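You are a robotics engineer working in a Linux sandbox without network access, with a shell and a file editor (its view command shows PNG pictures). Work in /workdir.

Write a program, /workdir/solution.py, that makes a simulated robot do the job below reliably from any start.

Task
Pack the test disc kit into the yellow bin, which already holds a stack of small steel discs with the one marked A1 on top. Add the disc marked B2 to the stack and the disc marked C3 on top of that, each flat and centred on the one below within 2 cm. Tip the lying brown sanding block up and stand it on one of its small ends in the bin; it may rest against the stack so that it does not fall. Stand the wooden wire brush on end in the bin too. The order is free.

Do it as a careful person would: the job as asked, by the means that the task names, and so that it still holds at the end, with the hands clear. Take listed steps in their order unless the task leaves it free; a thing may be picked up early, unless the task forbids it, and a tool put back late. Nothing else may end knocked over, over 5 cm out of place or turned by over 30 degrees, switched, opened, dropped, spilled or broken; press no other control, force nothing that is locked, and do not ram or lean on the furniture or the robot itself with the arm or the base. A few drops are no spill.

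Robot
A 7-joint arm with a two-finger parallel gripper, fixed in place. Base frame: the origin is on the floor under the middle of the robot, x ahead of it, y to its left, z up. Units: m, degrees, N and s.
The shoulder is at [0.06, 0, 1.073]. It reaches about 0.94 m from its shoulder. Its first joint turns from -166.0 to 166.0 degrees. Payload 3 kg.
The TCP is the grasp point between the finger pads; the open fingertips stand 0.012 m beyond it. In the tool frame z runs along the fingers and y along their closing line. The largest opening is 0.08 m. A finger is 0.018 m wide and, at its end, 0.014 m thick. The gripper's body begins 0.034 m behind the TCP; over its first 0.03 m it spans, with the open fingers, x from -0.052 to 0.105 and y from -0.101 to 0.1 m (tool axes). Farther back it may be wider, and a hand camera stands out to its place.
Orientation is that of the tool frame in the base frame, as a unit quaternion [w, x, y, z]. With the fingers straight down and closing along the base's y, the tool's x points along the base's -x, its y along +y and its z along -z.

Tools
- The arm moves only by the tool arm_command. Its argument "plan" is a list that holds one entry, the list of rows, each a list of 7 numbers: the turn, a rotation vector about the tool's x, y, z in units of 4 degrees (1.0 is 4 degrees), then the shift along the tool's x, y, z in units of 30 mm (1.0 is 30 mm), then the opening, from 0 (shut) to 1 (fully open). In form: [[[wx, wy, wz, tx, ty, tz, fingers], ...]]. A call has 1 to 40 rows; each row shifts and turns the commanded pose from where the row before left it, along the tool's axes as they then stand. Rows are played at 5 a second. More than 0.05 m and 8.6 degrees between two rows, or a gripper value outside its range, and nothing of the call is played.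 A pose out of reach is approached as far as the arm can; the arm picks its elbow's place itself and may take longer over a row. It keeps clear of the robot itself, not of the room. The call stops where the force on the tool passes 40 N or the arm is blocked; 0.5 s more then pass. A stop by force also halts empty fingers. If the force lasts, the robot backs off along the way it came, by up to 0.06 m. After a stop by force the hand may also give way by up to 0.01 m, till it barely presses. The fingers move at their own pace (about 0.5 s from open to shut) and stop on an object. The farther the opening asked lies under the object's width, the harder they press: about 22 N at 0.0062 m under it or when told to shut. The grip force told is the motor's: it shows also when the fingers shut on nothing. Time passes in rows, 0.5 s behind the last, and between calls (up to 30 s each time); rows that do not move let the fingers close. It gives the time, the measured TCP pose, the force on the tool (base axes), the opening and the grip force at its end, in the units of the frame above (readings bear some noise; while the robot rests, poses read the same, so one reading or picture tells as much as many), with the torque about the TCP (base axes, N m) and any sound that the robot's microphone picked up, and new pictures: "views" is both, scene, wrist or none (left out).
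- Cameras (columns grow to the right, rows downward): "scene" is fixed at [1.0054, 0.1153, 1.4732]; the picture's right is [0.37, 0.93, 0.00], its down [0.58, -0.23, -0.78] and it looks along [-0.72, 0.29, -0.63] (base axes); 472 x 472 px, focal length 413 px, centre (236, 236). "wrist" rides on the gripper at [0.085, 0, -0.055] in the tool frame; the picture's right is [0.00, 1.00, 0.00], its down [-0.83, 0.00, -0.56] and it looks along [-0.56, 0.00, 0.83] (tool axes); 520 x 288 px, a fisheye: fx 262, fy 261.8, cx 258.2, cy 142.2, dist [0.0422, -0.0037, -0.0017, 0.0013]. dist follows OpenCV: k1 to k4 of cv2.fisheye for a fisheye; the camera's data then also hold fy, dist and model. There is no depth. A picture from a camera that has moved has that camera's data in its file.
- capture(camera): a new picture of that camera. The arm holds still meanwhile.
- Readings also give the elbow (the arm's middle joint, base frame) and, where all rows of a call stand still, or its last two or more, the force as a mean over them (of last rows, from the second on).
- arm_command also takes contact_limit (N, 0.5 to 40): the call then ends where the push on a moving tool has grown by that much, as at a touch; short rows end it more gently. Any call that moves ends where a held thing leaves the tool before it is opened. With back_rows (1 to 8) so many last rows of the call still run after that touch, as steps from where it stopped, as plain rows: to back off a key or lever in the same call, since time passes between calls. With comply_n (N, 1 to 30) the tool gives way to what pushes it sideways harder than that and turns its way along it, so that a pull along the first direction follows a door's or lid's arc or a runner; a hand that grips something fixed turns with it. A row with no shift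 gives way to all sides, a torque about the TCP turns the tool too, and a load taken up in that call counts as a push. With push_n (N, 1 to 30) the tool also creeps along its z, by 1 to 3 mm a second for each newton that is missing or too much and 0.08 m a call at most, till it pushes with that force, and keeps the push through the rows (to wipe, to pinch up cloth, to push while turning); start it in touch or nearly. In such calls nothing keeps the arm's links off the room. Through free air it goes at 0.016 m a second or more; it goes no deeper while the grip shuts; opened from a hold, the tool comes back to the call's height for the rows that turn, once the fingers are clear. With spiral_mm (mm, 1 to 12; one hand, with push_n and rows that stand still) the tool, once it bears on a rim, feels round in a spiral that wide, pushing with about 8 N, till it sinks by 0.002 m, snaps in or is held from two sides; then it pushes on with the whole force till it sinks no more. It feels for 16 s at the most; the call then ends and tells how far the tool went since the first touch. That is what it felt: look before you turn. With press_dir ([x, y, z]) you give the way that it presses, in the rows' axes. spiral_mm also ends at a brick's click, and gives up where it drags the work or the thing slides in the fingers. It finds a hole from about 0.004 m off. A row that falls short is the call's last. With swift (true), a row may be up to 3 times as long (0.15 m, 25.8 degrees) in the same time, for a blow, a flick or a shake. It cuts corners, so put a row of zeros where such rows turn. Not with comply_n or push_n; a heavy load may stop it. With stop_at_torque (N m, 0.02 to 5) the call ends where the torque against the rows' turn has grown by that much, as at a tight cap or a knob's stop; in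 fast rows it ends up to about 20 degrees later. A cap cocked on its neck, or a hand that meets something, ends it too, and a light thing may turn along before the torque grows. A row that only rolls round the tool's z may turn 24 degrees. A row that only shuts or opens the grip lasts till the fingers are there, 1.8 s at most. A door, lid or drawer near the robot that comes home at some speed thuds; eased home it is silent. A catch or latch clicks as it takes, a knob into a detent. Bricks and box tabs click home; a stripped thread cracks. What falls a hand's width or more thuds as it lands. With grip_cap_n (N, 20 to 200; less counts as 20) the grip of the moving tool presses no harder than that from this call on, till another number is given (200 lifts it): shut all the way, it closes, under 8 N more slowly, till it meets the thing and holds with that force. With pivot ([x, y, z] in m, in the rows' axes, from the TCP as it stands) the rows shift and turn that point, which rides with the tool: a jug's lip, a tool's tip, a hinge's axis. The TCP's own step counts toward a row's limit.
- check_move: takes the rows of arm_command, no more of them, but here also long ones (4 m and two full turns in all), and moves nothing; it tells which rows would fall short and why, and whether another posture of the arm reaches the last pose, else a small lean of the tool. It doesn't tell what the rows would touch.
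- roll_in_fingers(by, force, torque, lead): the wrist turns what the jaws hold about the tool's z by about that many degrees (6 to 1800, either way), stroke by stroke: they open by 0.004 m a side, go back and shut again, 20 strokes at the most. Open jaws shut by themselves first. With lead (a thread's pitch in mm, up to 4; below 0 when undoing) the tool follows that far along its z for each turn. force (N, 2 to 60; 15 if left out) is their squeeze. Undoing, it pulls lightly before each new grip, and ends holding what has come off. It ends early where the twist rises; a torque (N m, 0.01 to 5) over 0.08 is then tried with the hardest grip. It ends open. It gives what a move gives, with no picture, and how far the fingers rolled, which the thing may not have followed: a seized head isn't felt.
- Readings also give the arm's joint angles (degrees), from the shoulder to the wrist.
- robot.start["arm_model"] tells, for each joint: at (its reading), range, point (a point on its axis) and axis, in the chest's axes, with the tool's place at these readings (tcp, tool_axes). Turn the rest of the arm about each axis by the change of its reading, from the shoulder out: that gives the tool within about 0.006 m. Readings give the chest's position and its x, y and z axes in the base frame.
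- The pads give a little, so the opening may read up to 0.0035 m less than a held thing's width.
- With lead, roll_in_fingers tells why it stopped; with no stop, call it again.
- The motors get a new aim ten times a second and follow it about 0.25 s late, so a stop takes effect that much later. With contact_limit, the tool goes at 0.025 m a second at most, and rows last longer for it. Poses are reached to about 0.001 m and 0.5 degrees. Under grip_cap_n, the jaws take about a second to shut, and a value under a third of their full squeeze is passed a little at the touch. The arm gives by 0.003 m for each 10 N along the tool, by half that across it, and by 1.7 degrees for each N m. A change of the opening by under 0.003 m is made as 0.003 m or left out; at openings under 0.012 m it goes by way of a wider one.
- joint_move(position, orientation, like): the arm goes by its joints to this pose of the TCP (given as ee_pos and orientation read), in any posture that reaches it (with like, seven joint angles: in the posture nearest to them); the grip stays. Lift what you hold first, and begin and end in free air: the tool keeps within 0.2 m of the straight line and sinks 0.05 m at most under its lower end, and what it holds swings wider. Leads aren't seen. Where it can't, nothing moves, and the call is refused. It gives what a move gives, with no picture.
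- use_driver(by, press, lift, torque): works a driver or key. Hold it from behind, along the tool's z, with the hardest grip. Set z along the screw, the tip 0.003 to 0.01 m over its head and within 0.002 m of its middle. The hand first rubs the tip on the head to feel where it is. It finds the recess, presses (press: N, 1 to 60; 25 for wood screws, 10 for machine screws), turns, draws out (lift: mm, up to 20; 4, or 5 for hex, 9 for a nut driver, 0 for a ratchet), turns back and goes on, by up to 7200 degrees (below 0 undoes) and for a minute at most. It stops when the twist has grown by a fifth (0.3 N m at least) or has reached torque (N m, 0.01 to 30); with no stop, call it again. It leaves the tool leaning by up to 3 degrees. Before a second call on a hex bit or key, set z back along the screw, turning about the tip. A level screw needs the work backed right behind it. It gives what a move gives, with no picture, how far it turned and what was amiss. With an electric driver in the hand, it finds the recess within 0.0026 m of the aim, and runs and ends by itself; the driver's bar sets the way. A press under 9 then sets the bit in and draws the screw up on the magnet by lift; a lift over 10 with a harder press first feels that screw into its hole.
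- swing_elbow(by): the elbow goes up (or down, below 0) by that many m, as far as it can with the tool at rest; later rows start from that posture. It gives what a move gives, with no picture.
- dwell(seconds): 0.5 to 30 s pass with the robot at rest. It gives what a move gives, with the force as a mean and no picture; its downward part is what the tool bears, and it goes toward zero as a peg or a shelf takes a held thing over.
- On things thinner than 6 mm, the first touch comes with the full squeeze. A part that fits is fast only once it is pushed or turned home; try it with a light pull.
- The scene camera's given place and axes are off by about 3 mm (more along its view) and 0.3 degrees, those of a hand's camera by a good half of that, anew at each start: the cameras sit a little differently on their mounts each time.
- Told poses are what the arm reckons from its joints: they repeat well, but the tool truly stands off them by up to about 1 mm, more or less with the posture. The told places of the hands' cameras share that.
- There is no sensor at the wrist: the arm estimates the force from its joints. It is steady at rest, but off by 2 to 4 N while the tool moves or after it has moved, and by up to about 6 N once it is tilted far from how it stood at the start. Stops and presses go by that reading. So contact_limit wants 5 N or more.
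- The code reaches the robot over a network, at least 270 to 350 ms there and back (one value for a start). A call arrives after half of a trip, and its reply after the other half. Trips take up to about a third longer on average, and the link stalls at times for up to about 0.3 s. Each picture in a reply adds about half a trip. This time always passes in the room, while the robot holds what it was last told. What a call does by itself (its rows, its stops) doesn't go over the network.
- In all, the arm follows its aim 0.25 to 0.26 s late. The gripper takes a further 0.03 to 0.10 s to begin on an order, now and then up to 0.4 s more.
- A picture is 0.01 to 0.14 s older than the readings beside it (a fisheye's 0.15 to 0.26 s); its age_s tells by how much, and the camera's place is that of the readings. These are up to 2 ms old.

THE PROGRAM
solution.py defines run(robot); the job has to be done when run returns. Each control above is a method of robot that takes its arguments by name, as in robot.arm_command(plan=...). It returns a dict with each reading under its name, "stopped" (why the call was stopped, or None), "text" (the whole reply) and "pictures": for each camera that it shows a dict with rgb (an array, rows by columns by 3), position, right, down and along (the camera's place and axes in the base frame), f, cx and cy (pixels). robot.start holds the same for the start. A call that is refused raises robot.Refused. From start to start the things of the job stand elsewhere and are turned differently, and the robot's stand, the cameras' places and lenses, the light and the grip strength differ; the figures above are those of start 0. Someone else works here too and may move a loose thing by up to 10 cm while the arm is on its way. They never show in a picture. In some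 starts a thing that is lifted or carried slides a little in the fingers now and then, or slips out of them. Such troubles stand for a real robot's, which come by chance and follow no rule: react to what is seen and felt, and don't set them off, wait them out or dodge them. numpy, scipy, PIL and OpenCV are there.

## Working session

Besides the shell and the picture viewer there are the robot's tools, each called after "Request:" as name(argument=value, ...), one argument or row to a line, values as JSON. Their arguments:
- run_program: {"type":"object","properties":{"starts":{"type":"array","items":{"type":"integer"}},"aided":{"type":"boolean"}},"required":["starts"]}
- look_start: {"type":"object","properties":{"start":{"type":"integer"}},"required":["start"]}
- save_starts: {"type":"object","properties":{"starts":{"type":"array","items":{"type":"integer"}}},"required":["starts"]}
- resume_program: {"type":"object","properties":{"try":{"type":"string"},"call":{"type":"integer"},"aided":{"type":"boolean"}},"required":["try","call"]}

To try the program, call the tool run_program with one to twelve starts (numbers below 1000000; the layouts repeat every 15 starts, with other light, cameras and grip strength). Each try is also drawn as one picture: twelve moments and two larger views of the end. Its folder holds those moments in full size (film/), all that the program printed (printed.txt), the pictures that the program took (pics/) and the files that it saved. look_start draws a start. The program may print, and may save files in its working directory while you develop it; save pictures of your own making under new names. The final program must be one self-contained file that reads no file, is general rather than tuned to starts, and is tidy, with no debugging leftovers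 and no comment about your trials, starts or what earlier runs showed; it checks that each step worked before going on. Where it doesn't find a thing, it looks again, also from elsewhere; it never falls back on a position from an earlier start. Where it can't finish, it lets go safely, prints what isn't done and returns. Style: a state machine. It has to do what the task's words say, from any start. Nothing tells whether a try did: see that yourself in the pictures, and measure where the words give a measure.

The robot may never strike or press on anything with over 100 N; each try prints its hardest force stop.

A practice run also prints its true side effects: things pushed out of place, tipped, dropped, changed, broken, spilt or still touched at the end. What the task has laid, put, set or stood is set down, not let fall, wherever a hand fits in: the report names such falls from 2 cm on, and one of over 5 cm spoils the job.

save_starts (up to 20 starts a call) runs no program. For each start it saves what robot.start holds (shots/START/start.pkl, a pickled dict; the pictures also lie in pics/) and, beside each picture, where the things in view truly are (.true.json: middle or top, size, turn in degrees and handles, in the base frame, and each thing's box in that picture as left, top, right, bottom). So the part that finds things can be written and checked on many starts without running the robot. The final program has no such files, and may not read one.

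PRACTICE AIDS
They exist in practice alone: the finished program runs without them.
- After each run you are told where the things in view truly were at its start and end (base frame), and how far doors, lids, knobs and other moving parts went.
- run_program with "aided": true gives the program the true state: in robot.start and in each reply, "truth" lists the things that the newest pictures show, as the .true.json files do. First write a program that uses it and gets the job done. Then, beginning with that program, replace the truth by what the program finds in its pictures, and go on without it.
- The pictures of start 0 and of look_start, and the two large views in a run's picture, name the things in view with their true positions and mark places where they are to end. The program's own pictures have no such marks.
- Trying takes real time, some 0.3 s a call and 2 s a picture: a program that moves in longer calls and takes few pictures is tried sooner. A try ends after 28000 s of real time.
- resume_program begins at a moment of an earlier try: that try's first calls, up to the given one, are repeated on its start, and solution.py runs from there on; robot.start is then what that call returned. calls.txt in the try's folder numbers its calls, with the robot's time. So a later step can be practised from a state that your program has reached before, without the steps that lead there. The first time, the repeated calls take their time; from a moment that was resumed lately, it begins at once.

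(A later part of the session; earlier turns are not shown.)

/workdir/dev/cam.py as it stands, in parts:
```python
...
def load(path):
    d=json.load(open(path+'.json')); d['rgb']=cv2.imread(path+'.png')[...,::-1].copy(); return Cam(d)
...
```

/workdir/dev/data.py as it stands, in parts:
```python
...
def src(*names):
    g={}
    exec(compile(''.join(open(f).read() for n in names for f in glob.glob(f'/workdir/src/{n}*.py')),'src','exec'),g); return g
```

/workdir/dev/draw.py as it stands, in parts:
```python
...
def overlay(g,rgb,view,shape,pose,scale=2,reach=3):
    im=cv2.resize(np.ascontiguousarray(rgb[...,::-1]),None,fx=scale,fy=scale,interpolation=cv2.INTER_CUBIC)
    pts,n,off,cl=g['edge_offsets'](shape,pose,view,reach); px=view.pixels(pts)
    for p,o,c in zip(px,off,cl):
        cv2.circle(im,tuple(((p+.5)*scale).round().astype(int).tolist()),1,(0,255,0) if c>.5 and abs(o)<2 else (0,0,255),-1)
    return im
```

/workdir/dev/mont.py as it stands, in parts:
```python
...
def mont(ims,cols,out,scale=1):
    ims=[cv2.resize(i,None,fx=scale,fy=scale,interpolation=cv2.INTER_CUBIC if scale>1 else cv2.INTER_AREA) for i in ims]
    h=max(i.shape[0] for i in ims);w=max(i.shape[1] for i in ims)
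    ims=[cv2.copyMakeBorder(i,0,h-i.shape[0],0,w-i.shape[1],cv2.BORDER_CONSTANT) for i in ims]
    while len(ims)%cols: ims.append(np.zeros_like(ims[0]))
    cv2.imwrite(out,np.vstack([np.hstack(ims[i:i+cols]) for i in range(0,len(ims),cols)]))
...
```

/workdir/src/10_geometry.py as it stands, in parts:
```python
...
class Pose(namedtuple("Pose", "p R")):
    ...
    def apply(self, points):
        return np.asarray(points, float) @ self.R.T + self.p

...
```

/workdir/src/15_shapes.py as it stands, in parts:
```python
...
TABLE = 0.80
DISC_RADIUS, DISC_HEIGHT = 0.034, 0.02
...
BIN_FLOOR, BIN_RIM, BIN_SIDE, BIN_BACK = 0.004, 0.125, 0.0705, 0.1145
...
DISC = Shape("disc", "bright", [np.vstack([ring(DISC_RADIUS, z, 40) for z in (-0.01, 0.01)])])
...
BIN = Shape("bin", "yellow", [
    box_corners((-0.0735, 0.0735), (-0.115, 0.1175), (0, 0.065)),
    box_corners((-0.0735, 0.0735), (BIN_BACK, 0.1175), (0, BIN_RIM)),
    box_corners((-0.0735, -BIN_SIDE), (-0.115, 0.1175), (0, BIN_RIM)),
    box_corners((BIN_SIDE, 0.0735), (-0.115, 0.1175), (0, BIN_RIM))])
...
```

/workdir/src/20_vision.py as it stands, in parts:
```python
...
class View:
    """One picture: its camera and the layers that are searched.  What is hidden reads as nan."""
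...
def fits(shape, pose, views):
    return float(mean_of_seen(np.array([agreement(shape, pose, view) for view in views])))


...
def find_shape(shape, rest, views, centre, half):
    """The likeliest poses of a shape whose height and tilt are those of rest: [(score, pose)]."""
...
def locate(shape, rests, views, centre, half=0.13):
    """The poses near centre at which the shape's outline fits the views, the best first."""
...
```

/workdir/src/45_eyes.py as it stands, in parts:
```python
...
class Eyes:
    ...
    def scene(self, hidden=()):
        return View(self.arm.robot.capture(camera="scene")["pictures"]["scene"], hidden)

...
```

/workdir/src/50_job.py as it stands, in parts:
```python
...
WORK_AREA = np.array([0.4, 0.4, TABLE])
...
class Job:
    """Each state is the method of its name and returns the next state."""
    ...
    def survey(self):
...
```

```bash
cd /workdir; ls -d runs/* | tail -5; for d in $(ls -d runs/019*); do echo == $d; cat $d/trace.txt | cut -c1-220; done
```

```text
runs/018_start0
runs/019_start1
runs/019_start13
runs/019_start4
runs/019_start7
== runs/019_start1
11 t=18 None SURVEY -> CHOOSE mount [-0.7  0.6 -4.8] bin [9.7, -2.5, 0.0] A1 [-0.2, -0.1, 0.0] dis0.52 dis1.00 dis0.91 dis1.00 dis0.57 dis0.93
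13 t=22 B2 FIND -> PLAN miss [0.6, 1.3, 0.0] w 0.0799 dis1.00
17 t=27 B2 PLAN -> CHOOSE miss [-0.2, 1.2, 0.0] w 0.0799 
19 t=30 B2 FIND -> PLAN miss [-1.2, -0.0, 0.0] w 0.0799 dis1.00
23 t=36 B2 PLAN -> CHOOSE miss [-0.2, 1.0, 0.0] w 0.0799 
25 t=38 B2 FIND -> PLAN miss [0.0, 1.3, 0.0] w 0.0799 dis1.00
29 t=43 B2 PLAN -> CHOOSE miss [-0.0, 1.0, 0.0] w 0.0799 
31 t=46 block FIND -> PLAN miss [0.0, 0.2, 0.0] w 0.0799 san0.38 san0.47 san1.00
35 t=51 block PLAN -> GRASP miss [-0.1, 0.6, 0.0] w 0.0799 cost 3.01 crowd 0.46 lean 25 
41 t=73 block GRASP -> LIFT miss [-2.2, 0.4, 0.0] w 0.0614 san1.00
43 t=75 block LIFT -> CARRY miss [2.6, -0.1, 2.7] slid [ 4.   0.5 -4. ] [ 0.1  1.5 -0.5] w 0.0614 san0.96
46 t=83 block CARRY -> SET_DOWN miss [1.4, 0.7, 2.4] slid [ 3.9 -0.2 -4. ] [-0.3  1.3 -0.3] w 0.0614 san1.00
    49 arm_command STOP stopped in row 5: the force on the tool changed by as much as was asked; the commanded pose now lies on the ro [0.4592, 0.3035, 0.8835] [0.0, -1.8, 2.3] 0.0614
53 t=99 block SET_DOWN -> CHOOSE  
55 t=100 block FIND -> PLAN miss [-0.6, -0.3, 0.0] w 0.0795 san1.00 san0.65 san0.35
59 t=105 block PLAN -> GRASP miss [-0.8, -0.2, 0.0] w 0.0795 cost 0.47 crowd 0.07 lean 0 
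65 t=120 block GRASP -> LIFT miss [0.6, -0.3, 0.0] w 0.0297 san1.00
67 t=122 block LIFT -> CARRY miss [-0.9, -0.6, -0.2] slid [0.6 0.1 0.6] [ 0.1 -0.2 -0.3] w 0.0297 san1.00
70 t=126 block CARRY -> SET_DOWN miss [-0.5, -0.2, 1.3] slid [ 0.8 -0.2 -0.7] [ 0.2  0.4 -1. ] w 0.0297 san1.00 bin0.94
    73 arm_command STOP stopped in row 6: the force on the tool changed by as much as was asked; the commanded pose now lies on the ro [0.3351, 0.4543, 0.9016] [0.8, 0.8, 0.6] 0.0294
77 t=140 block SET_DOWN -> CHECK  
81 t=145 block CHECK -> CHOOSE block [2.0, -30.0, 59.0] [-0.2, 0.3, -0.2] bin0.95 san1.00 san1.00
84 t=150 brush FIND -> PLAN miss [0.5, -0.3, 0.0] w 0.0795 wir1.00 wir0.69
88 t=154 brush PLAN -> GRASP miss [0.6, -0.5, 0.0] w 0.0795 cost 1.74 crowd 1.34 lean 21 
94 t=176 brush GRASP -> LIFT miss [-1.0, -0.6, 0.0] w 0.0234 wir1.00
96 t=183 brush LIFT -> CARRY miss [-5.3, 3.2, 7.2] slid [13.2  0.6  0.8] [-0.3  4.7 -0.6] w 0.0228 wir0.91
99 t=187 brush CARRY -> SET_DOWN miss [3.0, -1.8, 4.7] slid [26.1  0.6  1.1] [-0.3 12.3 -0.4] w 0.0228 wir0.93 bin1.00
    102 arm_command STOP stopped in row 5: the force on the tool changed by as much as was asked; the commanded pose now lies on the ro [0.2255, 0.5707, 1.0489] [1.2, 0.3, 1.4] 0.0228
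104 t=202 brush SET_DOWN -> CHECK  
110 t=208 brush CHECK -> CHOOSE brush [49.0, 100.0, 137.0] [0.9, -1.9, -0.3] wir0.87 wir0.86 wir0.89 wir0.87 wir0.85 wir0.89
110 t=208 brush FINISH -> END  
real 620
== runs/019_start13
11 t=19 None SURVEY -> CHOOSE mount [0. 0. 0.] bin [-0.4, -0.7, 0.0] A1 [-13.8, 4.1, 0.0] bin0.99 dis1.00 dis1.00 dis1.00 dis1.00 dis0.29
13 t=24 B2 FIND -> PLAN miss [-2.0, -0.3, 0.0] w 0.0799 dis1.00
17 t=30 B2 PLAN -> CHOOSE miss [-1.9, -0.3, 0.0] w 0.0799 
19 t=34 B2 FIND -> PLAN miss [-1.9, -0.6, 0.0] w 0.0799 dis1.00
23 t=39 B2 PLAN -> CHOOSE miss [-1.7, -0.7, 0.0] w 0.0799 
25 t=42 B2 FIND -> PLAN miss [-1.5, -0.5, 0.0] w 0.0799 dis1.00
29 t=48 B2 PLAN -> CHOOSE miss [-1.5, -0.6, 0.0] w 0.0799 
31 t=52 block FIND -> PLAN miss [-1.7, -0.5, 0.0] w 0.0799 san0.52 san0.46 san0.99
35 t=58 block PLAN -> DRAG miss [-1.7, -0.2, 0.0] w 0.0799 cost 0.96 crowd 0.02 lean 0 
    41 arm_command STOP stopped in row 6: the force on the tool changed by as much as was asked; the commanded pose now lies on the ro [0.44, 0.3436, 0.8423] [-0.9, -1.0, 1.1] 0.0551
45 t=83 block DRAG -> CHOOSE  san0.79
48 t=88 block FIND -> PLAN miss [-1.4, -0.7, 0.0] w 0.0799 san0.52 san0.46 san1.00
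52 t=93 block PLAN -> GRASP miss [-1.5, -0.6, 0.0] w 0.0799 cost 1.96 crowd 0.01 lean 45 
58 t=115 block GRASP -> LIFT miss [-0.0, 1.4, 0.0] w 0.0614 san0.98
60 t=118 block LIFT -> CARRY miss [0.3, 0.3, -2.8] slid [-2.7  0.2  0.4] [0.5 0.2 0.7] w 0.0614 san1.00
65 t=134 block CARRY -> SET_DOWN miss [-2.8, 2.2, 0.7] slid [-3.5  1.4  0.1] [0.  0.8 0.4] w 0.0614 san1.00
    68 arm_command STOP stopped in row 7: the force on the tool changed by as much as was asked; the commanded pose now lies on the ro [0.4811, 0.3948, 0.8839] [0.6, 0.2, 1.8] 0.0614
72 t=151 block SET_DOWN -> CHOOSE  
74 t=156 block FIND -> PLAN miss [-1.6, -0.2, 0.0] w 0.0799 san1.00 san0.64 san0.20
78 t=162 block PLAN -> GRASP miss [-1.8, -0.1, 0.0] w 0.0799 cost 0.29 crowd 0.02 lean 0 
84 t=180 block GRASP -> LIFT miss [0.1, 0.7, 0.0] w 0.0294 san0.97
86 t=182 block LIFT -> CARRY miss [0.7, 1.3, -3.5] slid [-0.5  0.4  4.1] [0.7 0.3 0.4] w 0.0294 san1.00
89 t=186 block CARRY -> SET_DOWN miss [-0.9, 2.1, -3.1] slid [-0.3  0.6  3.7] [0.9 0.5 0.3] w 0.0294 san1.00 bin0.94
    92 arm_command STOP stopped in row 8: the force on the tool changed by as much as was asked; the commanded pose now lies on the ro [0.2932, 0.4735, 0.9013] [-1.2, 0.5, 1.7] 0.0294
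96 t=202 block SET_DOWN -> CHECK  
100 t=207 block CHECK -> CHOOSE block [-3.0, -30.0, 58.0] [-1.9, -0.8, -0.6] bin0.91 san1.00 san1.00
103 t=212 brush FIND -> PLAN miss [-2.1, -1.0, 0.0] w 0.0795 wir1.00 wir0.65
107 t=218 brush PLAN -> GRASP miss [-2.3, -0.7, 0.0] w 0.0795 cost 1.25 crowd 0.06 lean 15 
113 t=240 brush GRASP -> LIFT miss [-1.5, -0.3, 0.0] w 0.0234 wir1.00
115 t=247 brush LIFT -> CARRY miss [-1.8, 0.9, 1.3] slid [24.3 -0.2  2.3] [ 0.2 12.5  0.1] w 0.0228 wir0.82
119 t=257 brush CARRY -> SET_DOWN miss [-0.0, -1.8, -1.8] slid [24.1  0.7  5.9] [ 0.3 11.9 -0.3] w 0.0228 wir0.86 bin0.96
    122 arm_command STOP stopped in row 8: the force on the tool changed by as much as was asked; the commanded pose now lies on the ro [0.1698, 0.5777, 1.0482] [0.3, -0.1, 0.3] 0.0228
124 t=273 brush SET_DOWN -> CHECK  
130 t=280 brush CHECK -> CHOOSE brush [52.0, 97.0, 137.0] [2.3, -2.5, 1.0] wir0.83 wir0.83 wir0.83 wir0.82 wir0.81 wir0.85
130 t=280 brush FINISH -> END  
real 824
== runs/019_start4
11 t=18 None SURVEY -> CHOOSE mount [0. 0. 0.] bin [0.5, 0.8, 0.0] A1 [-10.3, 9.0, -20.0] dis1.00 dis1.00 dis0.83 dis1.00 dis0.71 dis1.00
13 t=22 B2 FIND -> PLAN miss [-0.8, 0.1, 0.0] w 0.08 dis1.00
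17 t=26 B2 PLAN -> CHOOSE miss [-0.9, 0.0, 0.0] w 0.08 
19 t=30 B2 FIND -> PLAN miss [-0.9, 0.4, 0.0] w 0.08 dis1.00
23 t=34 B2 PLAN -> CHOOSE miss [-0.8, 0.2, 0.0] w 0.08 
27 t=42 B2 FIND -> PLAN miss [-0.8, 0.6, 0.0] w 0.08 dis1.00
33 t=48 B2 PLAN -> CHOOSE miss [-0.8, 0.3, 0.0] w 0.08 
35 t=51 block FIND -> PLAN miss [-0.1, 0.4, 0.0] w 0.08 san0.36 san0.46 san1.00
39 t=56 block PLAN -> DRAG miss [-0.1, 0.3, 0.0] w 0.08 cost 0.97 crowd 0.04 lean 0 
    45 arm_command STOP stopped in row 6: the force on the tool changed by as much as was asked; the commanded pose now lies on the ro [0.6041, 0.1576, 0.8424] [0.3, -1.1, 3.2] 0.055
49 t=79 block DRAG -> CHOOSE  san1.00
52 t=82 block FIND -> PLAN miss [-0.4, 0.1, 0.0] w 0.08 san0.37 san0.46 san1.00
56 t=87 block PLAN -> DRAG miss [-0.3, 0.1, 0.0] w 0.08 cost 0.52 crowd 0.04 lean 0 
    62 arm_command STOP stopped in row 7: the force on the tool changed by as much as was asked; the commanded pose now lies on the ro [0.5846, 0.1908, 0.8424] [0.2, -0.1, 0.9] 0.055
66 t=109 block DRAG -> CHOOSE  san1.00
69 t=112 block FIND -> PLAN miss [-0.1, 0.1, 0.0] w 0.08 san0.39 san0.46 san1.00
73 t=117 block PLAN -> GRASP miss [0.0, 0.0, 0.0] w 0.08 cost 4.54 crowd 1.88 lean 35 
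    78 arm_command STOP stopped in row 3: the force on the tool changed by as much as was asked; the commanded pose now lies on the ro [0.6806, 0.1755, 0.8648] [0.8, -0.1, 3.2] 0.08
82 t=137 block GRASP -> CHOOSE miss [-0.2, 0.2, 0.0] w 0.08 san1.00
84 t=138 block FIND -> PLAN miss [-0.3, 0.4, 0.0] w 0.08 san0.37 san0.47 san1.00
88 t=143 block PLAN -> GRASP miss [-0.1, 0.5, 0.0] w 0.08 cost 5.71 crowd 3.42 lean 25 
    93 arm_command STOP stopped in row 10: the force on the tool changed by as much as was asked; the commanded pose now lies on the r [0.659, 0.1723, 0.8451] [-1.7, 0.6, 3.1] 0.08
96 t=166 block GRASP -> CHOOSE miss [-2.4, 0.2, 0.0] w 0.08 san0.70
98 t=169 block FIND -> PLAN miss [0.2, 0.4, 0.0] w 0.08 san0.40 san0.46 san1.00
102 t=174 block PLAN -> DRAG miss [0.2, 0.1, 0.0] w 0.08 cost 0.70 crowd 0.04 lean 0 
    108 arm_command STOP stopped in row 8: the force on the tool changed by as much as was asked; the commanded pose now lies on the ro [0.6207, 0.1698, 0.8422] [0.2, -1.3, 2.6] 0.055
112 t=195 block DRAG -> CHOOSE  san1.00
115 t=198 block FIND -> PLAN miss [0.3, 0.6, 0.0] w 0.08 san0.52 san0.46 san1.00
119 t=204 block PLAN -> GRASP miss [0.3, 0.3, 0.0] w 0.08 cost 4.63 crowd 1.95 lean 25 
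123 t=219 block GRASP -> CHOOSE miss [0.3, 0.3, 0.0] w 0.08 san0.55
127 t=225 block FIND -> PLAN miss [0.3, 0.5, 0.0] w 0.08 san0.39 san0.46 san1.00
131 t=229 block PLAN -> GRASP miss [0.3, 0.3, 0.0] w 0.08 cost 5.95 crowd 3.28 lean 25 
135 t=243 block GRASP -> CHOOSE miss [0.3, 0.3, 0.0] w 0.08 san0.55
139 t=248 block FIND -> PLAN miss [0.4, 0.6, 0.0] w 0.08 san0.40 san0.46 san1.00
143 t=253 block PLAN -> GRASP miss [0.5, 0.2, 0.0] w 0.08 cost 5.86 crowd 3.18 lean 25 
147 t=267 block GRASP -> CHOOSE miss [0.5, 0.2, 0.0] w 0.08 san0.55
151 t=272 brush FIND -> PLAN miss [-0.5, 0.7, 0.0] w 0.08 wir1.00 wir0.60
155 t=276 brush PLAN -> GRASP miss [-0.4, 0.8, 0.0] w 0.08 cost 1.02 crowd 0.10 lean 0 
161 t=298 brush GRASP -> LIFT miss [59.6, -52.9, 0.0] w 0.0191 wir0.64
163 t=304 brush LIFT -> CARRY miss [18.2, -15.7, -84.7] slid [0. 0. 0.] [0. 0. 0.] w 0.0192 wir0.03
166 t=311 brush CARRY -> PUT_BACK miss [22.2, -21.9, -82.1] slid [0. 0. 0.] [0. 0. 0.] w 0.0192 wir0.03 bin0.18
175 t=346 brush PUT_BACK -> CHECK  
179 t=351 brush CHECK -> CHOOSE  bin0.96
182 t=355 brush FIND -> PLAN miss [-0.3, 1.1, 0.0] w 0.08 wir1.00 wir0.61
186 t=359 brush PLAN -> GRASP miss [-0.8, 1.5, 0.0] w 0.08 cost 2.68 crowd 1.58 lean 0 
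192 t=377 brush GRASP -> LIFT miss [0.4, 0.5, 0.0] w 0.0226 wir1.00
194 t=383 brush LIFT -> CARRY miss [1.1, -0.4, 5.0] slid [0.2 0.6 1.3] [-0.1 -0.8 -0.6] w 0.0227 wir0.71
197 t=390 brush CARRY -> SET_DOWN miss [1.4, -1.0, 3.9] slid [17.9 -0.1  2.1] [-0.3  7.5  0. ] w 0.0227 wir0.90 bin1.00
    200 arm_command STOP stopped in row 5: the force on the tool changed by as much as was asked; the commanded pose now lies on the ro [0.1821, 0.5682, 1.0489] [-1.7, -0.2, 1.5] 0.0227
202 t=405 brush SET_DOWN -> CHECK  
208 t=411 brush CHECK -> CHOOSE brush [51.0, 98.0, 137.0] [1.3, -2.3, 0.3] wir0.92 wir0.91 wir0.92 wir0.91 wir0.90 wir0.93
208 t=411 brush FINISH -> END  
real 1174
== runs/019_start7
11 t=19 None SURVEY -> CHOOSE mount [ 1.5  1.8 -3.8] bin [-1.3, 1.5, 0.0] A1 [0.6, -0.0, 0.0] bin0.89 dis0.95 dis1.00 dis0.44 dis1.00 dis1.00
15 t=26 B2 FIND -> PLAN miss [0.1, -0.3, 0.0] w 0.0799 dis1.00 dis1.00
19 t=31 B2 PLAN -> GRASP miss [0.0, 0.1, 0.0] w 0.0799 cost 1.42 crowd 0.09 lean 9 
25 t=49 B2 GRASP -> LIFT miss [1.8, 0.3, 0.0] w 0.0677 dis0.98
27 t=52 B2 LIFT -> CARRY miss [1.8, 1.4, 1.9] slid [-0.3  0.3 -2.5] [ 0.1 -0.2 -0. ] w 0.0677 dis1.00
31 t=61 B2 CARRY -> SET_DOWN miss [-0.5, -0.4, 2.3] slid [ 0.7  0.2 -2.2] [ 0.4 -1.5  0. ] w 0.0677 dis1.00 bin0.79
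    34 arm_command STOP stopped in row 7: the force on the tool changed by as much as was asked; the commanded pose now lies on the ro [0.1146, 0.4651, 0.903] [-0.1, -2.5, -2.0] 0.0677
38 t=73 B2 SET_DOWN -> CHECK  
42 t=77 B2 CHECK -> CHOOSE B2 [-3.0, 74.0, 94.0] [0.4, -0.7, 0.0] bin0.97 dis1.00
44 t=80 C3 FIND -> PLAN miss [-0.1, 0.2, 0.0] w 0.0796 dis1.00
48 t=85 C3 PLAN -> GRASP miss [0.3, -0.2, 0.0] w 0.0796 cost 0.83 crowd 0.03 lean 0 
54 t=104 C3 GRASP -> LIFT miss [1.5, 0.2, 0.0] w 0.0673 dis0.97
56 t=107 C3 LIFT -> CARRY miss [1.5, 1.1, 2.7] slid [-0.5  0.3 -2.1] [0.  0.1 0. ] w 0.067 dis1.00
59 t=112 C3 CARRY -> SET_DOWN miss [1.5, 1.1, 2.7] slid [-0.7  0.1 -2.3] [0.2 0.1 0. ] w 0.067 dis0.96 bin0.75
    62 arm_command STOP stopped in row 6: the force on the tool changed by as much as was asked; the commanded pose now lies on the ro [0.1153, 0.4645, 0.9231] [0.3, 0.1, -3.4] 0.067
66 t=122 C3 SET_DOWN -> CHECK  
70 t=127 C3 CHECK -> CHOOSE C3 [-2.0, 77.0, 114.0] [-0.9, -0.8, -0.0] bin0.97 dis1.00
72 t=130 block FIND -> PLAN miss [0.1, -0.8, 0.0] w 0.0799 san0.53 san0.46 san1.00
76 t=134 block PLAN -> DRAG miss [0.1, -0.5, 0.0] w 0.0799 cost 1.22 crowd 0.08 lean 0 
    82 arm_command STOP stopped in row 7: the force on the tool changed by as much as was asked; the commanded pose now lies on the ro [0.246, 0.3901, 0.8421] [0.5, -0.6, 1.7] 0.0547
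86 t=159 block DRAG -> CHOOSE  san1.00
89 t=163 block FIND -> PLAN miss [0.2, -0.5, 0.0] w 0.0799 san0.53 san0.46 san1.00
93 t=167 block PLAN -> DRAG miss [0.3, -0.5, 0.0] w 0.0799 cost 0.71 crowd 0.01 lean 0 
    99 arm_command STOP stopped in row 6: the force on the tool changed by as much as was asked; the commanded pose now lies on the ro [0.3619, 0.3892, 0.8421] [0.2, -0.8, 0.5] 0.0551
103 t=192 block DRAG -> CHOOSE  san1.00
106 t=196 block FIND -> PLAN miss [-0.1, -0.3, 0.0] w 0.0799 san0.53 san0.46 san1.00
110 t=200 block PLAN -> GRASP miss [0.1, -0.5, 0.0] w 0.0799 cost 3.02 crowd 1.47 lean 35 
116 t=223 block GRASP -> LIFT miss [0.7, 0.9, 0.0] w 0.0616 san0.96
118 t=226 block LIFT -> CARRY miss [2.1, 2.1, 3.6] slid [ 1.2 -0.4 -4.7] [ 0.  -0.5 -0.3] w 0.0616 san1.00
121 t=232 block CARRY -> SET_DOWN miss [1.1, -3.3, 3.4] slid [ 0.4 -0.1 -4.5] [-0.1 -0.7 -0.2] w 0.0616 san0.97
    124 arm_command STOP stopped in row 7: the force on the tool changed by as much as was asked; the commanded pose now lies on the ro [0.4414, 0.3907, 0.8861] [0.1, -0.3, 2.4] 0.0616
128 t=248 block SET_DOWN -> CHOOSE  
130 t=251 block FIND -> PLAN miss [0.3, 0.2, 0.0] w 0.0796 san1.00 san0.64 san0.36
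134 t=257 block PLAN -> GRASP miss [0.5, 0.1, 0.0] w 0.0796 cost 0.64 crowd 0.01 lean 0 
140 t=273 block GRASP -> LIFT miss [-0.2, 0.5, 0.0] w 0.0295 san1.00
142 t=275 block LIFT -> CARRY miss [-0.5, 0.5, -0.6] slid [ 1.3 -0.9  0.8] [-0.   0.1 -1. ] w 0.0295 san1.00
145 t=279 block CARRY -> SET_DOWN miss [0.5, 1.2, 0.4] slid [ 2.9 -0.8 -0.9] [-0.1 -0.  -0.3] w 0.0295 san1.00 bin0.94
    148 arm_command STOP stopped in row 7: the force on the tool changed by as much as was asked; the commanded pose now lies on the ro [0.176, 0.5466, 0.9006] [-0.4, -0.4, 2.5] 0.0295
152 t=295 block SET_DOWN -> CHECK  
156 t=299 block CHECK -> CHOOSE block [-0.0, -29.0, 59.0] [1.1, 0.8, -0.2] bin0.93 dis1.00 san0.97 san0.97
159 t=305 brush FIND -> PLAN miss [0.1, 0.6, 0.0] w 0.0796 wir1.00 wir0.61
163 t=311 brush PLAN -> GRASP miss [0.4, 0.4, 0.0] w 0.0796 cost 1.74 crowd 0.12 lean 15 
169 t=333 brush GRASP -> LIFT miss [0.1, -1.0, 0.0] w 0.0234 wir1.00
171 t=340 brush LIFT -> CARRY miss [11.7, -15.8, 9.7] slid [ 3.9 -0.   2.1] [-0.3  2.4 -0. ] w 0.0227 wir0.74
176 t=353 brush CARRY -> SET_DOWN miss [0.9, 1.9, 3.1] slid [27.   0.2 -1. ] [-0.7 13.4 -0.6] w 0.0227 wir0.87 bin0.99
    179 arm_command STOP stopped in row 5: the force on the tool changed by as much as was asked; the commanded pose now lies on the ro [0.0462, 0.4598, 1.0469] [0.8, -1.3, 2.2] 0.0227
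181 t=368 brush SET_DOWN -> CHECK  
187 t=374 brush CHECK -> CHOOSE brush [47.0, 100.0, 140.0] [1.0, 1.7, 2.8] wir0.85 wir0.85 wir0.85 wir0.85 wir0.83 wir0.86
187 t=374 brush FINISH -> END  
real 1078
```

```bash
cd /workdir; cat dev/draw.py dev/data.py dev/mont.py; python - <<'E'
import pickle
s,log=pickle.load(open('runs/019_start13/rec.pkl','rb'))
for i,(n,k,r) in enumerate(log[:12]): print(i,n,{a:b for a,b in k.items() if a!='plan'}, list(r.keys())[:20] if isinstance(r,dict) else r)
print(log[2][2]['truth'] if 'truth' in log[2][2] else None)
E
```

```text
import numpy as np, cv2
def overlay(g,rgb,view,shape,pose,scale=2,reach=3):
    im=cv2.resize(np.ascontiguousarray(rgb[...,::-1]),None,fx=scale,fy=scale,interpolation=cv2.INTER_CUBIC)
    pts,n,off,cl=g['edge_offsets'](shape,pose,view,reach); px=view.pixels(pts)
    for p,o,c in zip(px,off,cl):
        cv2.circle(im,tuple(((p+.5)*scale).round().astype(int).tolist()),1,(0,255,0) if c>.5 and abs(o)<2 else (0,0,255),-1)
    return im
import pickle,glob,sys,numpy as np
def tours():
    for f in sorted(glob.glob('/workdir/runs/01[67]_start*/tour.pkl')):
        yield int(f.split('start')[1].split('/')[0]),pickle.load(open(f,'rb'))
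def src(*names):
    g={}
    exec(compile(''.join(open(f).read() for n in names for f in glob.glob(f'/workdir/src/{n}*.py')),'src','exec'),g); return g
import sys,cv2,numpy as np
def mont(ims,cols,out,scale=1):
    ims=[cv2.resize(i,None,fx=scale,fy=scale,interpolation=cv2.INTER_CUBIC if scale>1 else cv2.INTER_AREA) for i in ims]
    h=max(i.shape[0] for i in ims);w=max(i.shape[1] for i in ims)
    ims=[cv2.copyMakeBorder(i,0,h-i.shape[0],0,w-i.shape[1],cv2.BORDER_CONSTANT) for i in ims]
    while len(ims)%cols: ims.append(np.zeros_like(ims[0]))
    cv2.imwrite(out,np.vstack([np.hstack(ims[i:i+cols]) for i in range(0,len(ims),cols)]))
if __name__=='__main__':
    mont([cv2.imread(f) for f in sys.argv[4:]],int(sys.argv[2]),sys.argv[1],float(sys.argv[3]))
0 capture {'camera': 'scene'} ['stopped', 'text', 'taken', 'truth', 'pictures']
1 joint_move {'position': [0.35622960943965576, 0.4779999999998453, 1.1740327995562037], 'orientation': [-0.24192189559912824, 1.524360601727124e-12, 0.970295726276131, 3.8006578444055276e-13], 'like': [52.02110909434464, 11.339872993474785, -2.184366768378508, 88.33614724912852, 21.710817701335674, 98.6450460818707, 49.637233858335534]} ['stopped', 'text', 'clock', 'ee_pos', 'orientation', 'force', 'moment', 'gripper_width', 'grasp_force', 'joint angles', 'elbow', 'chest position', 'chest axes', 'truth', 'pictures']
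2 capture {'camera': 'wrist'} ['stopped', 'text', 'taken', 'truth', 'pictures']
3 joint_move {'position': [0.1409525761525444, 0.5308357440349856, 1.01052482252349], 'orientation': [0.04200929630852879, 0.9555547539513002, -0.1684900846656809, 0.23824655840973663], 'like': [84.65607423729129, 7.335079707121916, 4.827320396235511, 118.75788004885567, -29.414388650057084, 67.01158389796086, -55.64254525421582]} ['stopped', 'text', 'clock', 'ee_pos', 'orientation', 'force', 'moment', 'gripper_width', 'grasp_force', 'joint angles', 'elbow', 'chest position', 'chest axes', 'truth', 'pictures']
4 capture {'camera': 'wrist'} ['stopped', 'text', 'taken', 'truth', 'pictures']
5 joint_move {'position': [0.20405079494337935, 0.4677375252440515, 1.01052482252349], 'orientation': [-0.1981708153384084, 0.556538764884833, 0.7948197277433686, 0.1387606987534013], 'like': [59.22041150145796, -11.969328122720013, 12.467102986800803, 147.35097818015447, 43.90887653961354, 28.595178503212402, 105.70164025440691]} ['stopped', 'text', 'clock', 'ee_pos', 'orientation', 'force', 'moment', 'gripper_width', 'grasp_force', 'joint angles', 'elbow', 'chest position', 'chest axes', 'truth', 'pictures']
6 capture {'camera': 'wrist'} ['stopped', 'text', 'taken', 'truth', 'pictures']
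7 joint_move {'position': [0.23347397758156585, 0.49716070788209926, 1.01052482252349], 'orientation': [-0.2382465584096706, 0.1684900846671822, 0.9555547539510355, 0.04200929630890317], 'like': [64.20723605860425, 2.9014745167365166, -1.4057100713252528, 125.38147645823983, 32.63956319263812, 59.9623045398994, 64.10074073020651]} ['stopped', 'text', 'clock', 'ee_pos', 'orientation', 'force', 'moment', 'gripper_width', 'grasp_force', 'joint angles', 'elbow', 'chest position', 'chest axes', 'truth', 'pictures']
8 capture {'camera': 'wrist'} ['stopped', 'text', 'taken', 'truth', 'pictures']
9 joint_move {'position': [0.20405079494367004, 0.560258926673073, 1.01052482252349], 'orientation': [-0.19817081533884434, -0.556538764882336, 0.7948197277451172, -0.138760698752779], 'like': [70.18658453187722, 26.440893125846, 5.590875973089723, 88.3175660417052, 0.2501733690726401, 93.22518174678643, 5.791841436902512]} ['stopped', 'text', 'clock', 'ee_pos', 'orientation', 'force', 'moment', 'gripper_width', 'grasp_force', 'joint angles', 'elbow', 'chest position', 'chest axes', 'truth', 'pictures']
10 capture {'camera': 'wrist'} ['stopped', 'text', 'taken', 'truth', 'pictures']
11 joint_move {'position': [0.5903851952804187, 0.46513409239321657, 1.0215327995562875], 'orientation': [0.12096094780026366, 0.8403007481372659, -0.4851478631402279, 0.2095105073204771], 'like': [51.28439372150554, 36.96027835349684, -4.434717952711384, 73.30291626215563, -24.332794423059852, 79.80329698643348, -65.94357609661591]} ['stopped', 'text', 'clock', 'ee_pos', 'orientation', 'force', 'moment', 'gripper_width', 'grasp_force', 'joint angles', 'elbow', 'chest position', 'chest axes', 'truth', 'pictures']
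[{'name': 'steel test disc', 'centre': [0.614, 0.43, 0.81], 'size': [0.068, 0.068, 0.02], 'yaw': -111.0, 'tilt': 0, 'foot_top_z': [0.8, 0.82]}, {'name': 'steel test disc', 'centre': [0.198, 0.511, 0.874], 'size': [0.068, 0.068, 0.02], 'yaw': -21.0, 'tilt': 0, 'foot_top_z': [0.864, 0.884]}, {'name': 'steel test disc', 'centre': [0.42, 0.684, 0.81], 'size': [0.068, 0.068, 0.02], 'yaw': 121.0, 'tilt': 0, 'foot_top_z': [0.8, 0.82]}, {'name': 'sanding block', 'centre': [0.44, 0.342, 0.815], 'size': [0.11, 0.062, 0.03], 'yaw': -95.0, 'tilt': 0, 'foot_top_z': [0.8, 0.83]}, {'name': 'parts bin', 'centre': [0.264, 0.486, 0.862], 'size': [0.15, 0.235, 0.125], 'yaw': 69.0, 'tilt': 0, 'foot_top_z': [0.8, 0.925], 'handles': [[0.37, 0.445, 0.865]]}, {'name': 'wire brush', 'centre': [0.626, 0.598, 0.82], 'size': [0.266, 0.03, 0.04], 'yaw': -42.0, 'tilt': 0, 'foot_top_z': [0.8, 0.84], 'handles': [[0.569, 0.649, 0.833]]}, {'name': 'steel test disc', 'centre': [0.198, 0.511, 0.854], 'size': [0.068, 0.068, 0.02], 'yaw': -21.0, 'tilt': 0, 'foot_top_z': [0.844, 0.864]}, {'name': 'steel test disc', 'centre': [0.198, 0.511, 0.834], 'size': [0.068, 0.068, 0.02], 'yaw': -21.0, 'tilt': 0, 'foot_top_z': [0.824, 0.844]}, {'name': 'steel test disc', 'centre': [0.198, 0.511, 0.814], 'size': [0.068, 0.068, 0.02], 'yaw': -21.0, 'tilt': 0, 'foot_top_z': [0.804, 0.824]}, {'name': 'kitchen scale tare button', 'centre': [0.324, 0.742, 0.819], 'handles': [[0.324, 0.742, 0.821]], 'moves': 'slides', 'axis': [0.0, 0.0, -1.0], 'now': -0.0, 'shut_open': [0.0, 0.002]}]
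```

```bash
cd /workdir; cat > dev/replay.py <<'E'
import pickle,sys,glob,numpy as np,cv2
sys.path.insert(0,'/workdir/dev')
from data import src
from draw import overlay
from mont import mont
def G(): return src('10','15','20','22','30','40','45','50')
class Refused(Exception): pass
class Replay:
    Refused=Refused
    def __init__(s,run,pos=0):
        s.start,s.log=pickle.load(open(f'/workdir/runs/{run}/rec.pkl','rb')); s.pos=pos
    def __getattr__(s,name):
        def call(**k):
            n,kk,r=s.log[s.pos]
            assert n==name,(s.pos,n,name)
            s.pos+=1
            if isinstance(r,str): raise Refused(r)
            return r
        return call
    def reading(s,i):
        while i>=0:
            r=s.log[i][2]
            if isinstance(r,dict) and 'ee_pos' in r: return r
            i-=1
        return s.start
    def pic(s,i): return list(s.log[i][2]['pictures'].values())[0]
    def truth(s,i,name): return [o for o in s.log[i][2]['truth'] if o['name']==name]
    def view(s,g,i,mount=np.zeros(3)):
        r=s.reading(i); w,x,y,z=r['orientation']
        tool=g['Pose'](np.array(r['ee_pos']),g['Rotation'].from_quat([x,y,z,w]).as_matrix())
        p=s.pic(i)
        return g['View'](p,[tool.apply(a) for a in g['finger_parts'](r['gripper_width'])] if p.get('model')=='fisheye' else (),np.array(mount))
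E
cat > /tmp/s1.py <<'E'
import sys; sys.path.insert(0,'/workdir/dev')
from replay import *
g=G(); globals().update({k:v for k,v in g.items() if not k.startswith('__')})
ims=[]
for run in ['019_start13','019_start4','019_start1']:
    r=Replay(run); job=Job(r); job.survey()
    for i in (2,4,8):
        v=r.view(g,i,job.eyes.mount_error)
        a=overlay(g,r.pic(i)['rgb'],v,DISC,job.box@job.packed['A1'],1)
        b=overlay(g,a[...,::-1],v,BIN,job.box,1)
        ims.append(b)
    tops = [Pose((TABLE + BIN_FLOOR + (count - 0.5) * DISC_HEIGHT) * Z, np.eye(3)) for count in range(2, 6)]
    v=r.view(g,2)
    print(run,[(np.round(d.p,3).tolist(),round(fits(DISC,d,[v]),2)) for d in locate(DISC,tops,[v],job.box.p)])
mont(ims,3,'/tmp/a.png',1.2)
E
python /tmp/s1.py
```

```text
019_start13 [([0.187, 0.514, 0.834], 1.0), ([0.192, 0.513, 0.854], 1.0), ([0.197, 0.511, 0.874], 1.0), ([0.203, 0.509, 0.894], 1.0)]
019_start4 [([0.175, 0.505, 0.834], 1.0), ([0.179, 0.5, 0.854], 1.0), ([0.186, 0.491, 0.894], 1.0), ([0.183, 0.495, 0.874], 1.0), ([0.317, 0.541, 0.834], 0.87), ([0.314, 0.532, 0.854], 0.83)]
019_start1 [([0.25, 0.505, 0.854], 1.0), ([0.245, 0.506, 0.874], 1.0), ([0.255, 0.504, 0.834], 0.98), ([0.406, 0.592, 0.834], 0.96), ([0.24, 0.508, 0.894], 0.93), ([0.395, 0.589, 0.854], 0.91)]
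```

View /tmp/a.png

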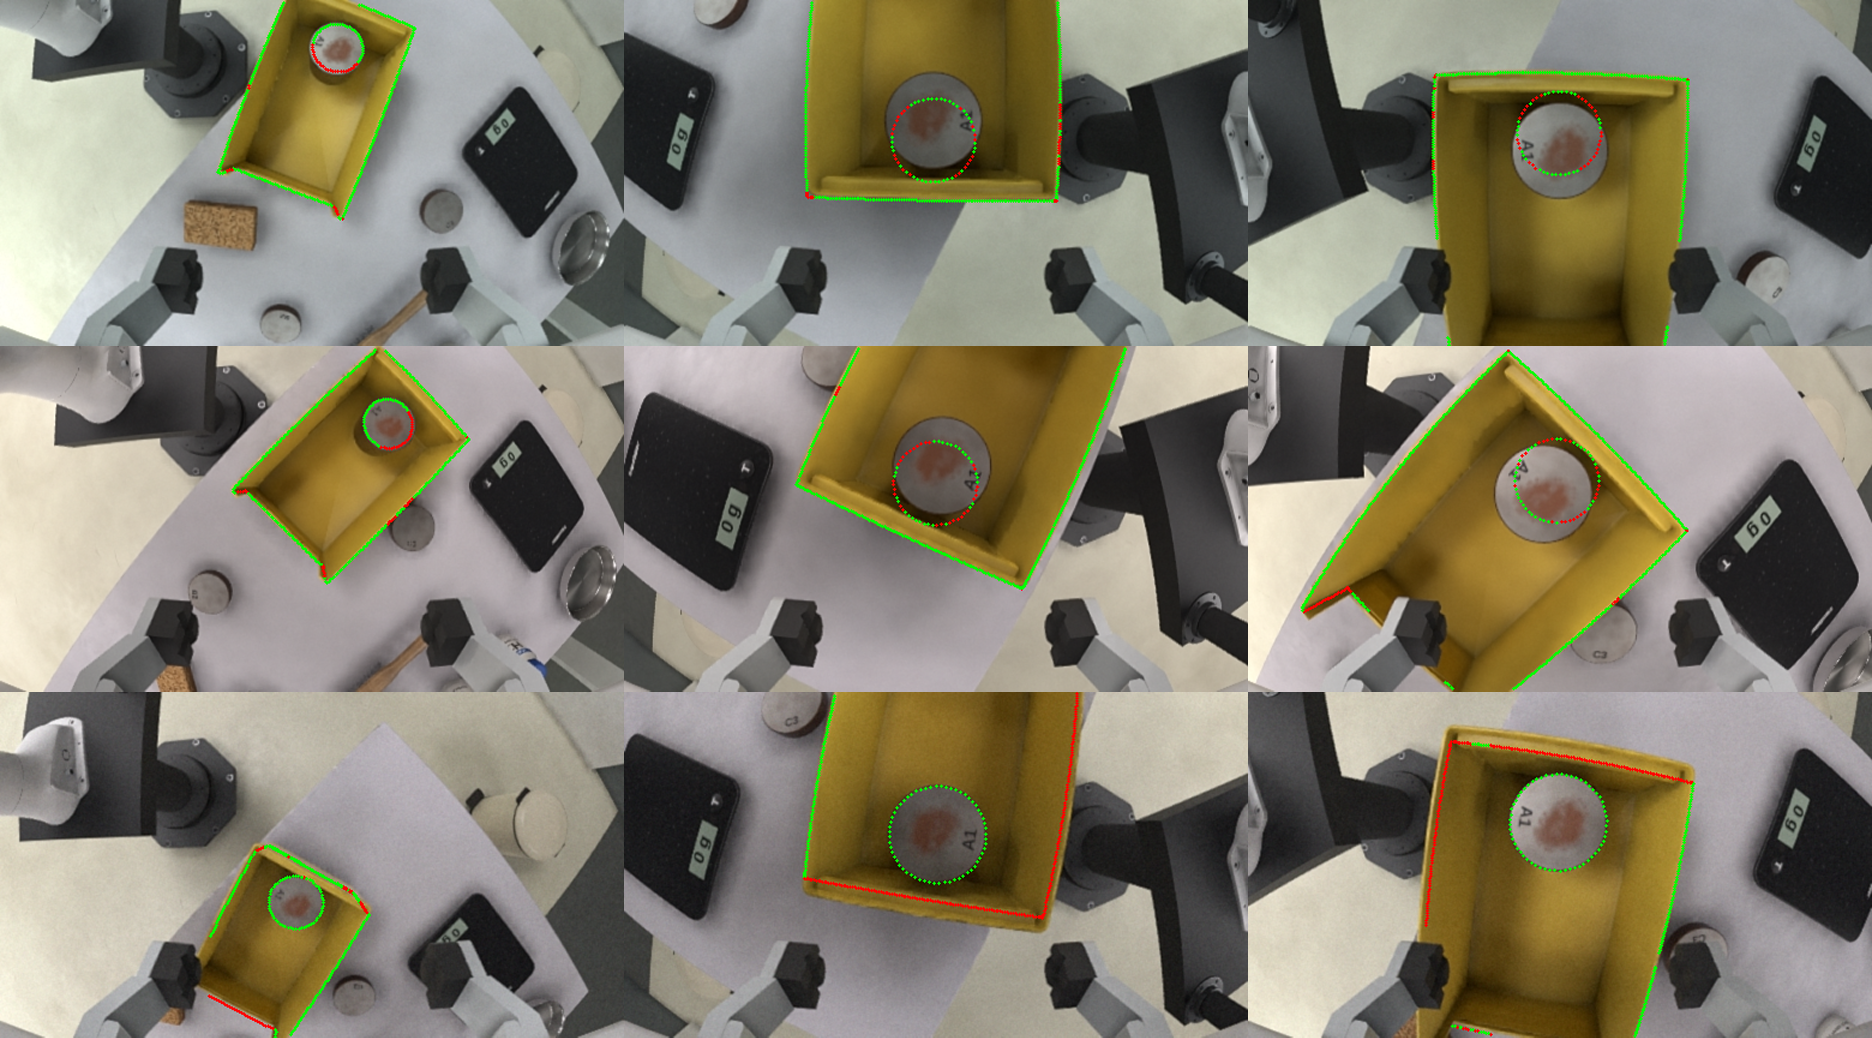

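```bash
cd /workdir; ls shots | tr '\n' ' '; ls shots/1 shots/1/pics; cat > /tmp/s2.py <<'E'
import sys,json; sys.path.insert(0,'/workdir/dev')
from replay import *
g=G(); globals().update({k:v for k,v in g.items() if not k.startswith('__')})
ims=[]
for d in sorted(glob.glob('/workdir/shots/*'),key=lambda a:int(a.split('/')[-1])):
    st=pickle.load(open(d+'/start.pkl','rb')); p=st['pictures']['scene']
    t=json.load(open(glob.glob(d+'/pics/*scene.true.json')[0]))
    t=t if isinstance(t,list) else t['things']
    b=[o for o in t if o['name']=='parts bin'][0]
    v=View(p)
    score, rough = find_shape(BIN, Pose((TABLE - BIN_RIM / 2) * Z, np.eye(3)), [v], WORK_AREA, 0.6)[0]
    e=(rough.p-np.array(b['centre']))[:2]
    print(d.split('/')[-1],round(float(score),2),np.round(1000*e),end=' | ')
    if np.linalg.norm(e)>0.05 and len(ims)<8: ims+=[p['rgb'][...,::-1].copy(),cv2.cvtColor((v.layers['yellow']*255).astype(np.uint8),cv2.COLOR_GRAY2BGR)]
if ims: mont(ims,4,'/tmp/a.png',0.8)
E
python /tmp/s2.py
```

```text
0 1 10 11 12 13 14 2 3 4 5 6 7 8 9 shots/1:
pics
start.pkl

shots/1/pics:
000_scene.json
000_scene.png
000_scene.true.json
000_wrist.json
000_wrist.png
000_wrist.true.json
0 0.51 [-124.   32.] | 1 0.46 [-153.   53.] | 2 0.64 [-40.   5.] | 3 0.52 [64. -1.] | 4 0.59 [ 23. -48.] | 5 0.54 [-55. -13.] | 6 0.49 [41. 30.] | 7 0.55 [ 30. -53.] | 8 0.51 [-7. 14.] | 9 0.48 [ 0. -1.] | 10 0.5 [ 34. -58.] | 11 0.55 [-74. -32.] | 12 0.64 [-14.  41.] | 13 0.58 [46. -5.] | 14 0.56 [-6.  6.] | 
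```

View /tmp/a.png

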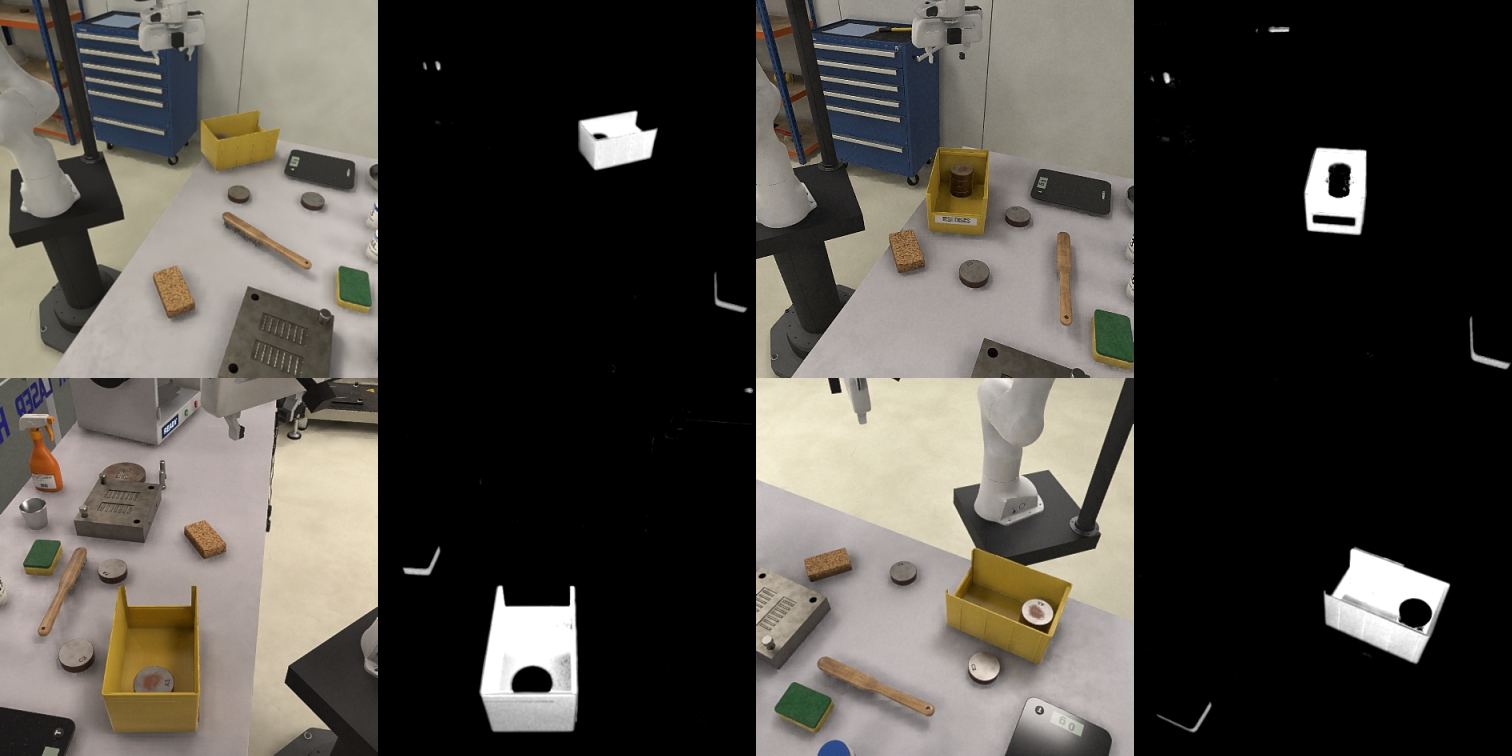

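```bash
cd /workdir; cat > /tmp/s3.py <<'E'
import sys; sys.path.insert(0,'/workdir/dev')
from replay import *
r=Replay(sys.argv[1]); idx=[int(a) for a in sys.argv[3:]]
if not idx: print([i for i,(n,k,_) in enumerate(r.log) if n=='capture'])
else: mont([r.pic(i)['rgb'][...,::-1].copy() for i in idx],3,'/tmp/a.png',float(sys.argv[2]))
E
python /tmp/s3.py 019_start4 1; python /tmp/s3.py 019_start4 1.1 0 36 38 70 72 76 91 122 157
```

```text
[0, 2, 4, 6, 8, 10, 12, 14, 16, 18, 20, 22, 24, 26, 30, 32, 34, 36, 38, 42, 51, 53, 55, 59, 68, 70, 72, 76, 83, 85, 87, 91, 97, 99, 101, 105, 114, 116, 118, 122, 126, 128, 130, 134, 138, 140, 142, 146, 150, 152, 154, 158, 162, 165, 176, 178, 181, 183, 185, 189, 193, 196, 205, 207]Traceback (most recent call last):
  File "/tmp/s3.py", line 5, in <module>
    else: mont([r.pic(i)['rgb'][...,::-1].copy() for i in idx],3,'/tmp/a.png',float(sys.argv[2]))
                ~~~~~^^^
  File "/workdir/dev/replay.py", line 26, in pic
    def pic(s,i): return list(s.log[i][2]['pictures'].values())[0]
                         ~~~~~~~~~~~~~~~~~~~~~~~~~~~~~~~~~~~~~~^^^
IndexError: list index out of range
```

View /tmp/a.png

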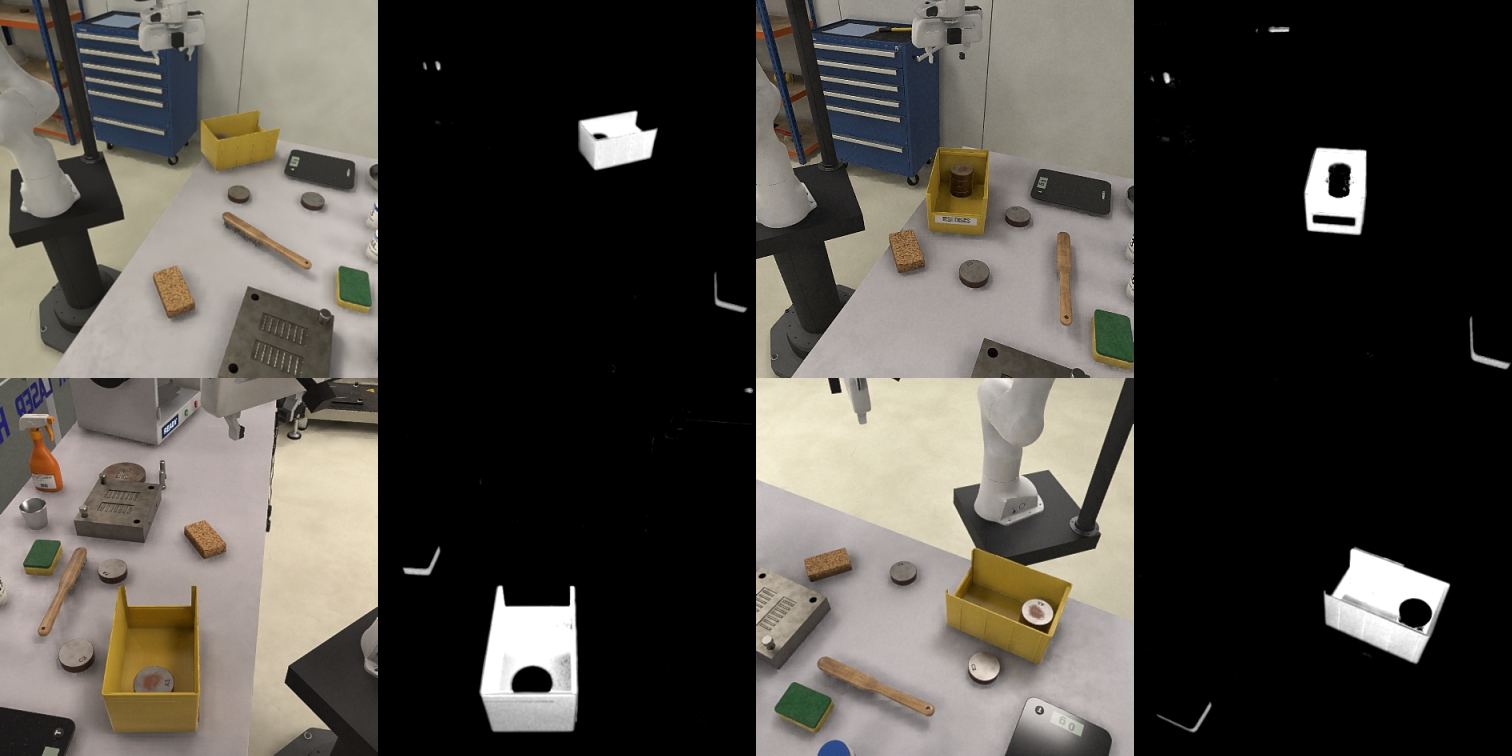

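```bash
cd /workdir; python /tmp/s3.py 019_start4 1.1 0 36 38 70 72 76 91 122 158
```

```text
(no output)
```

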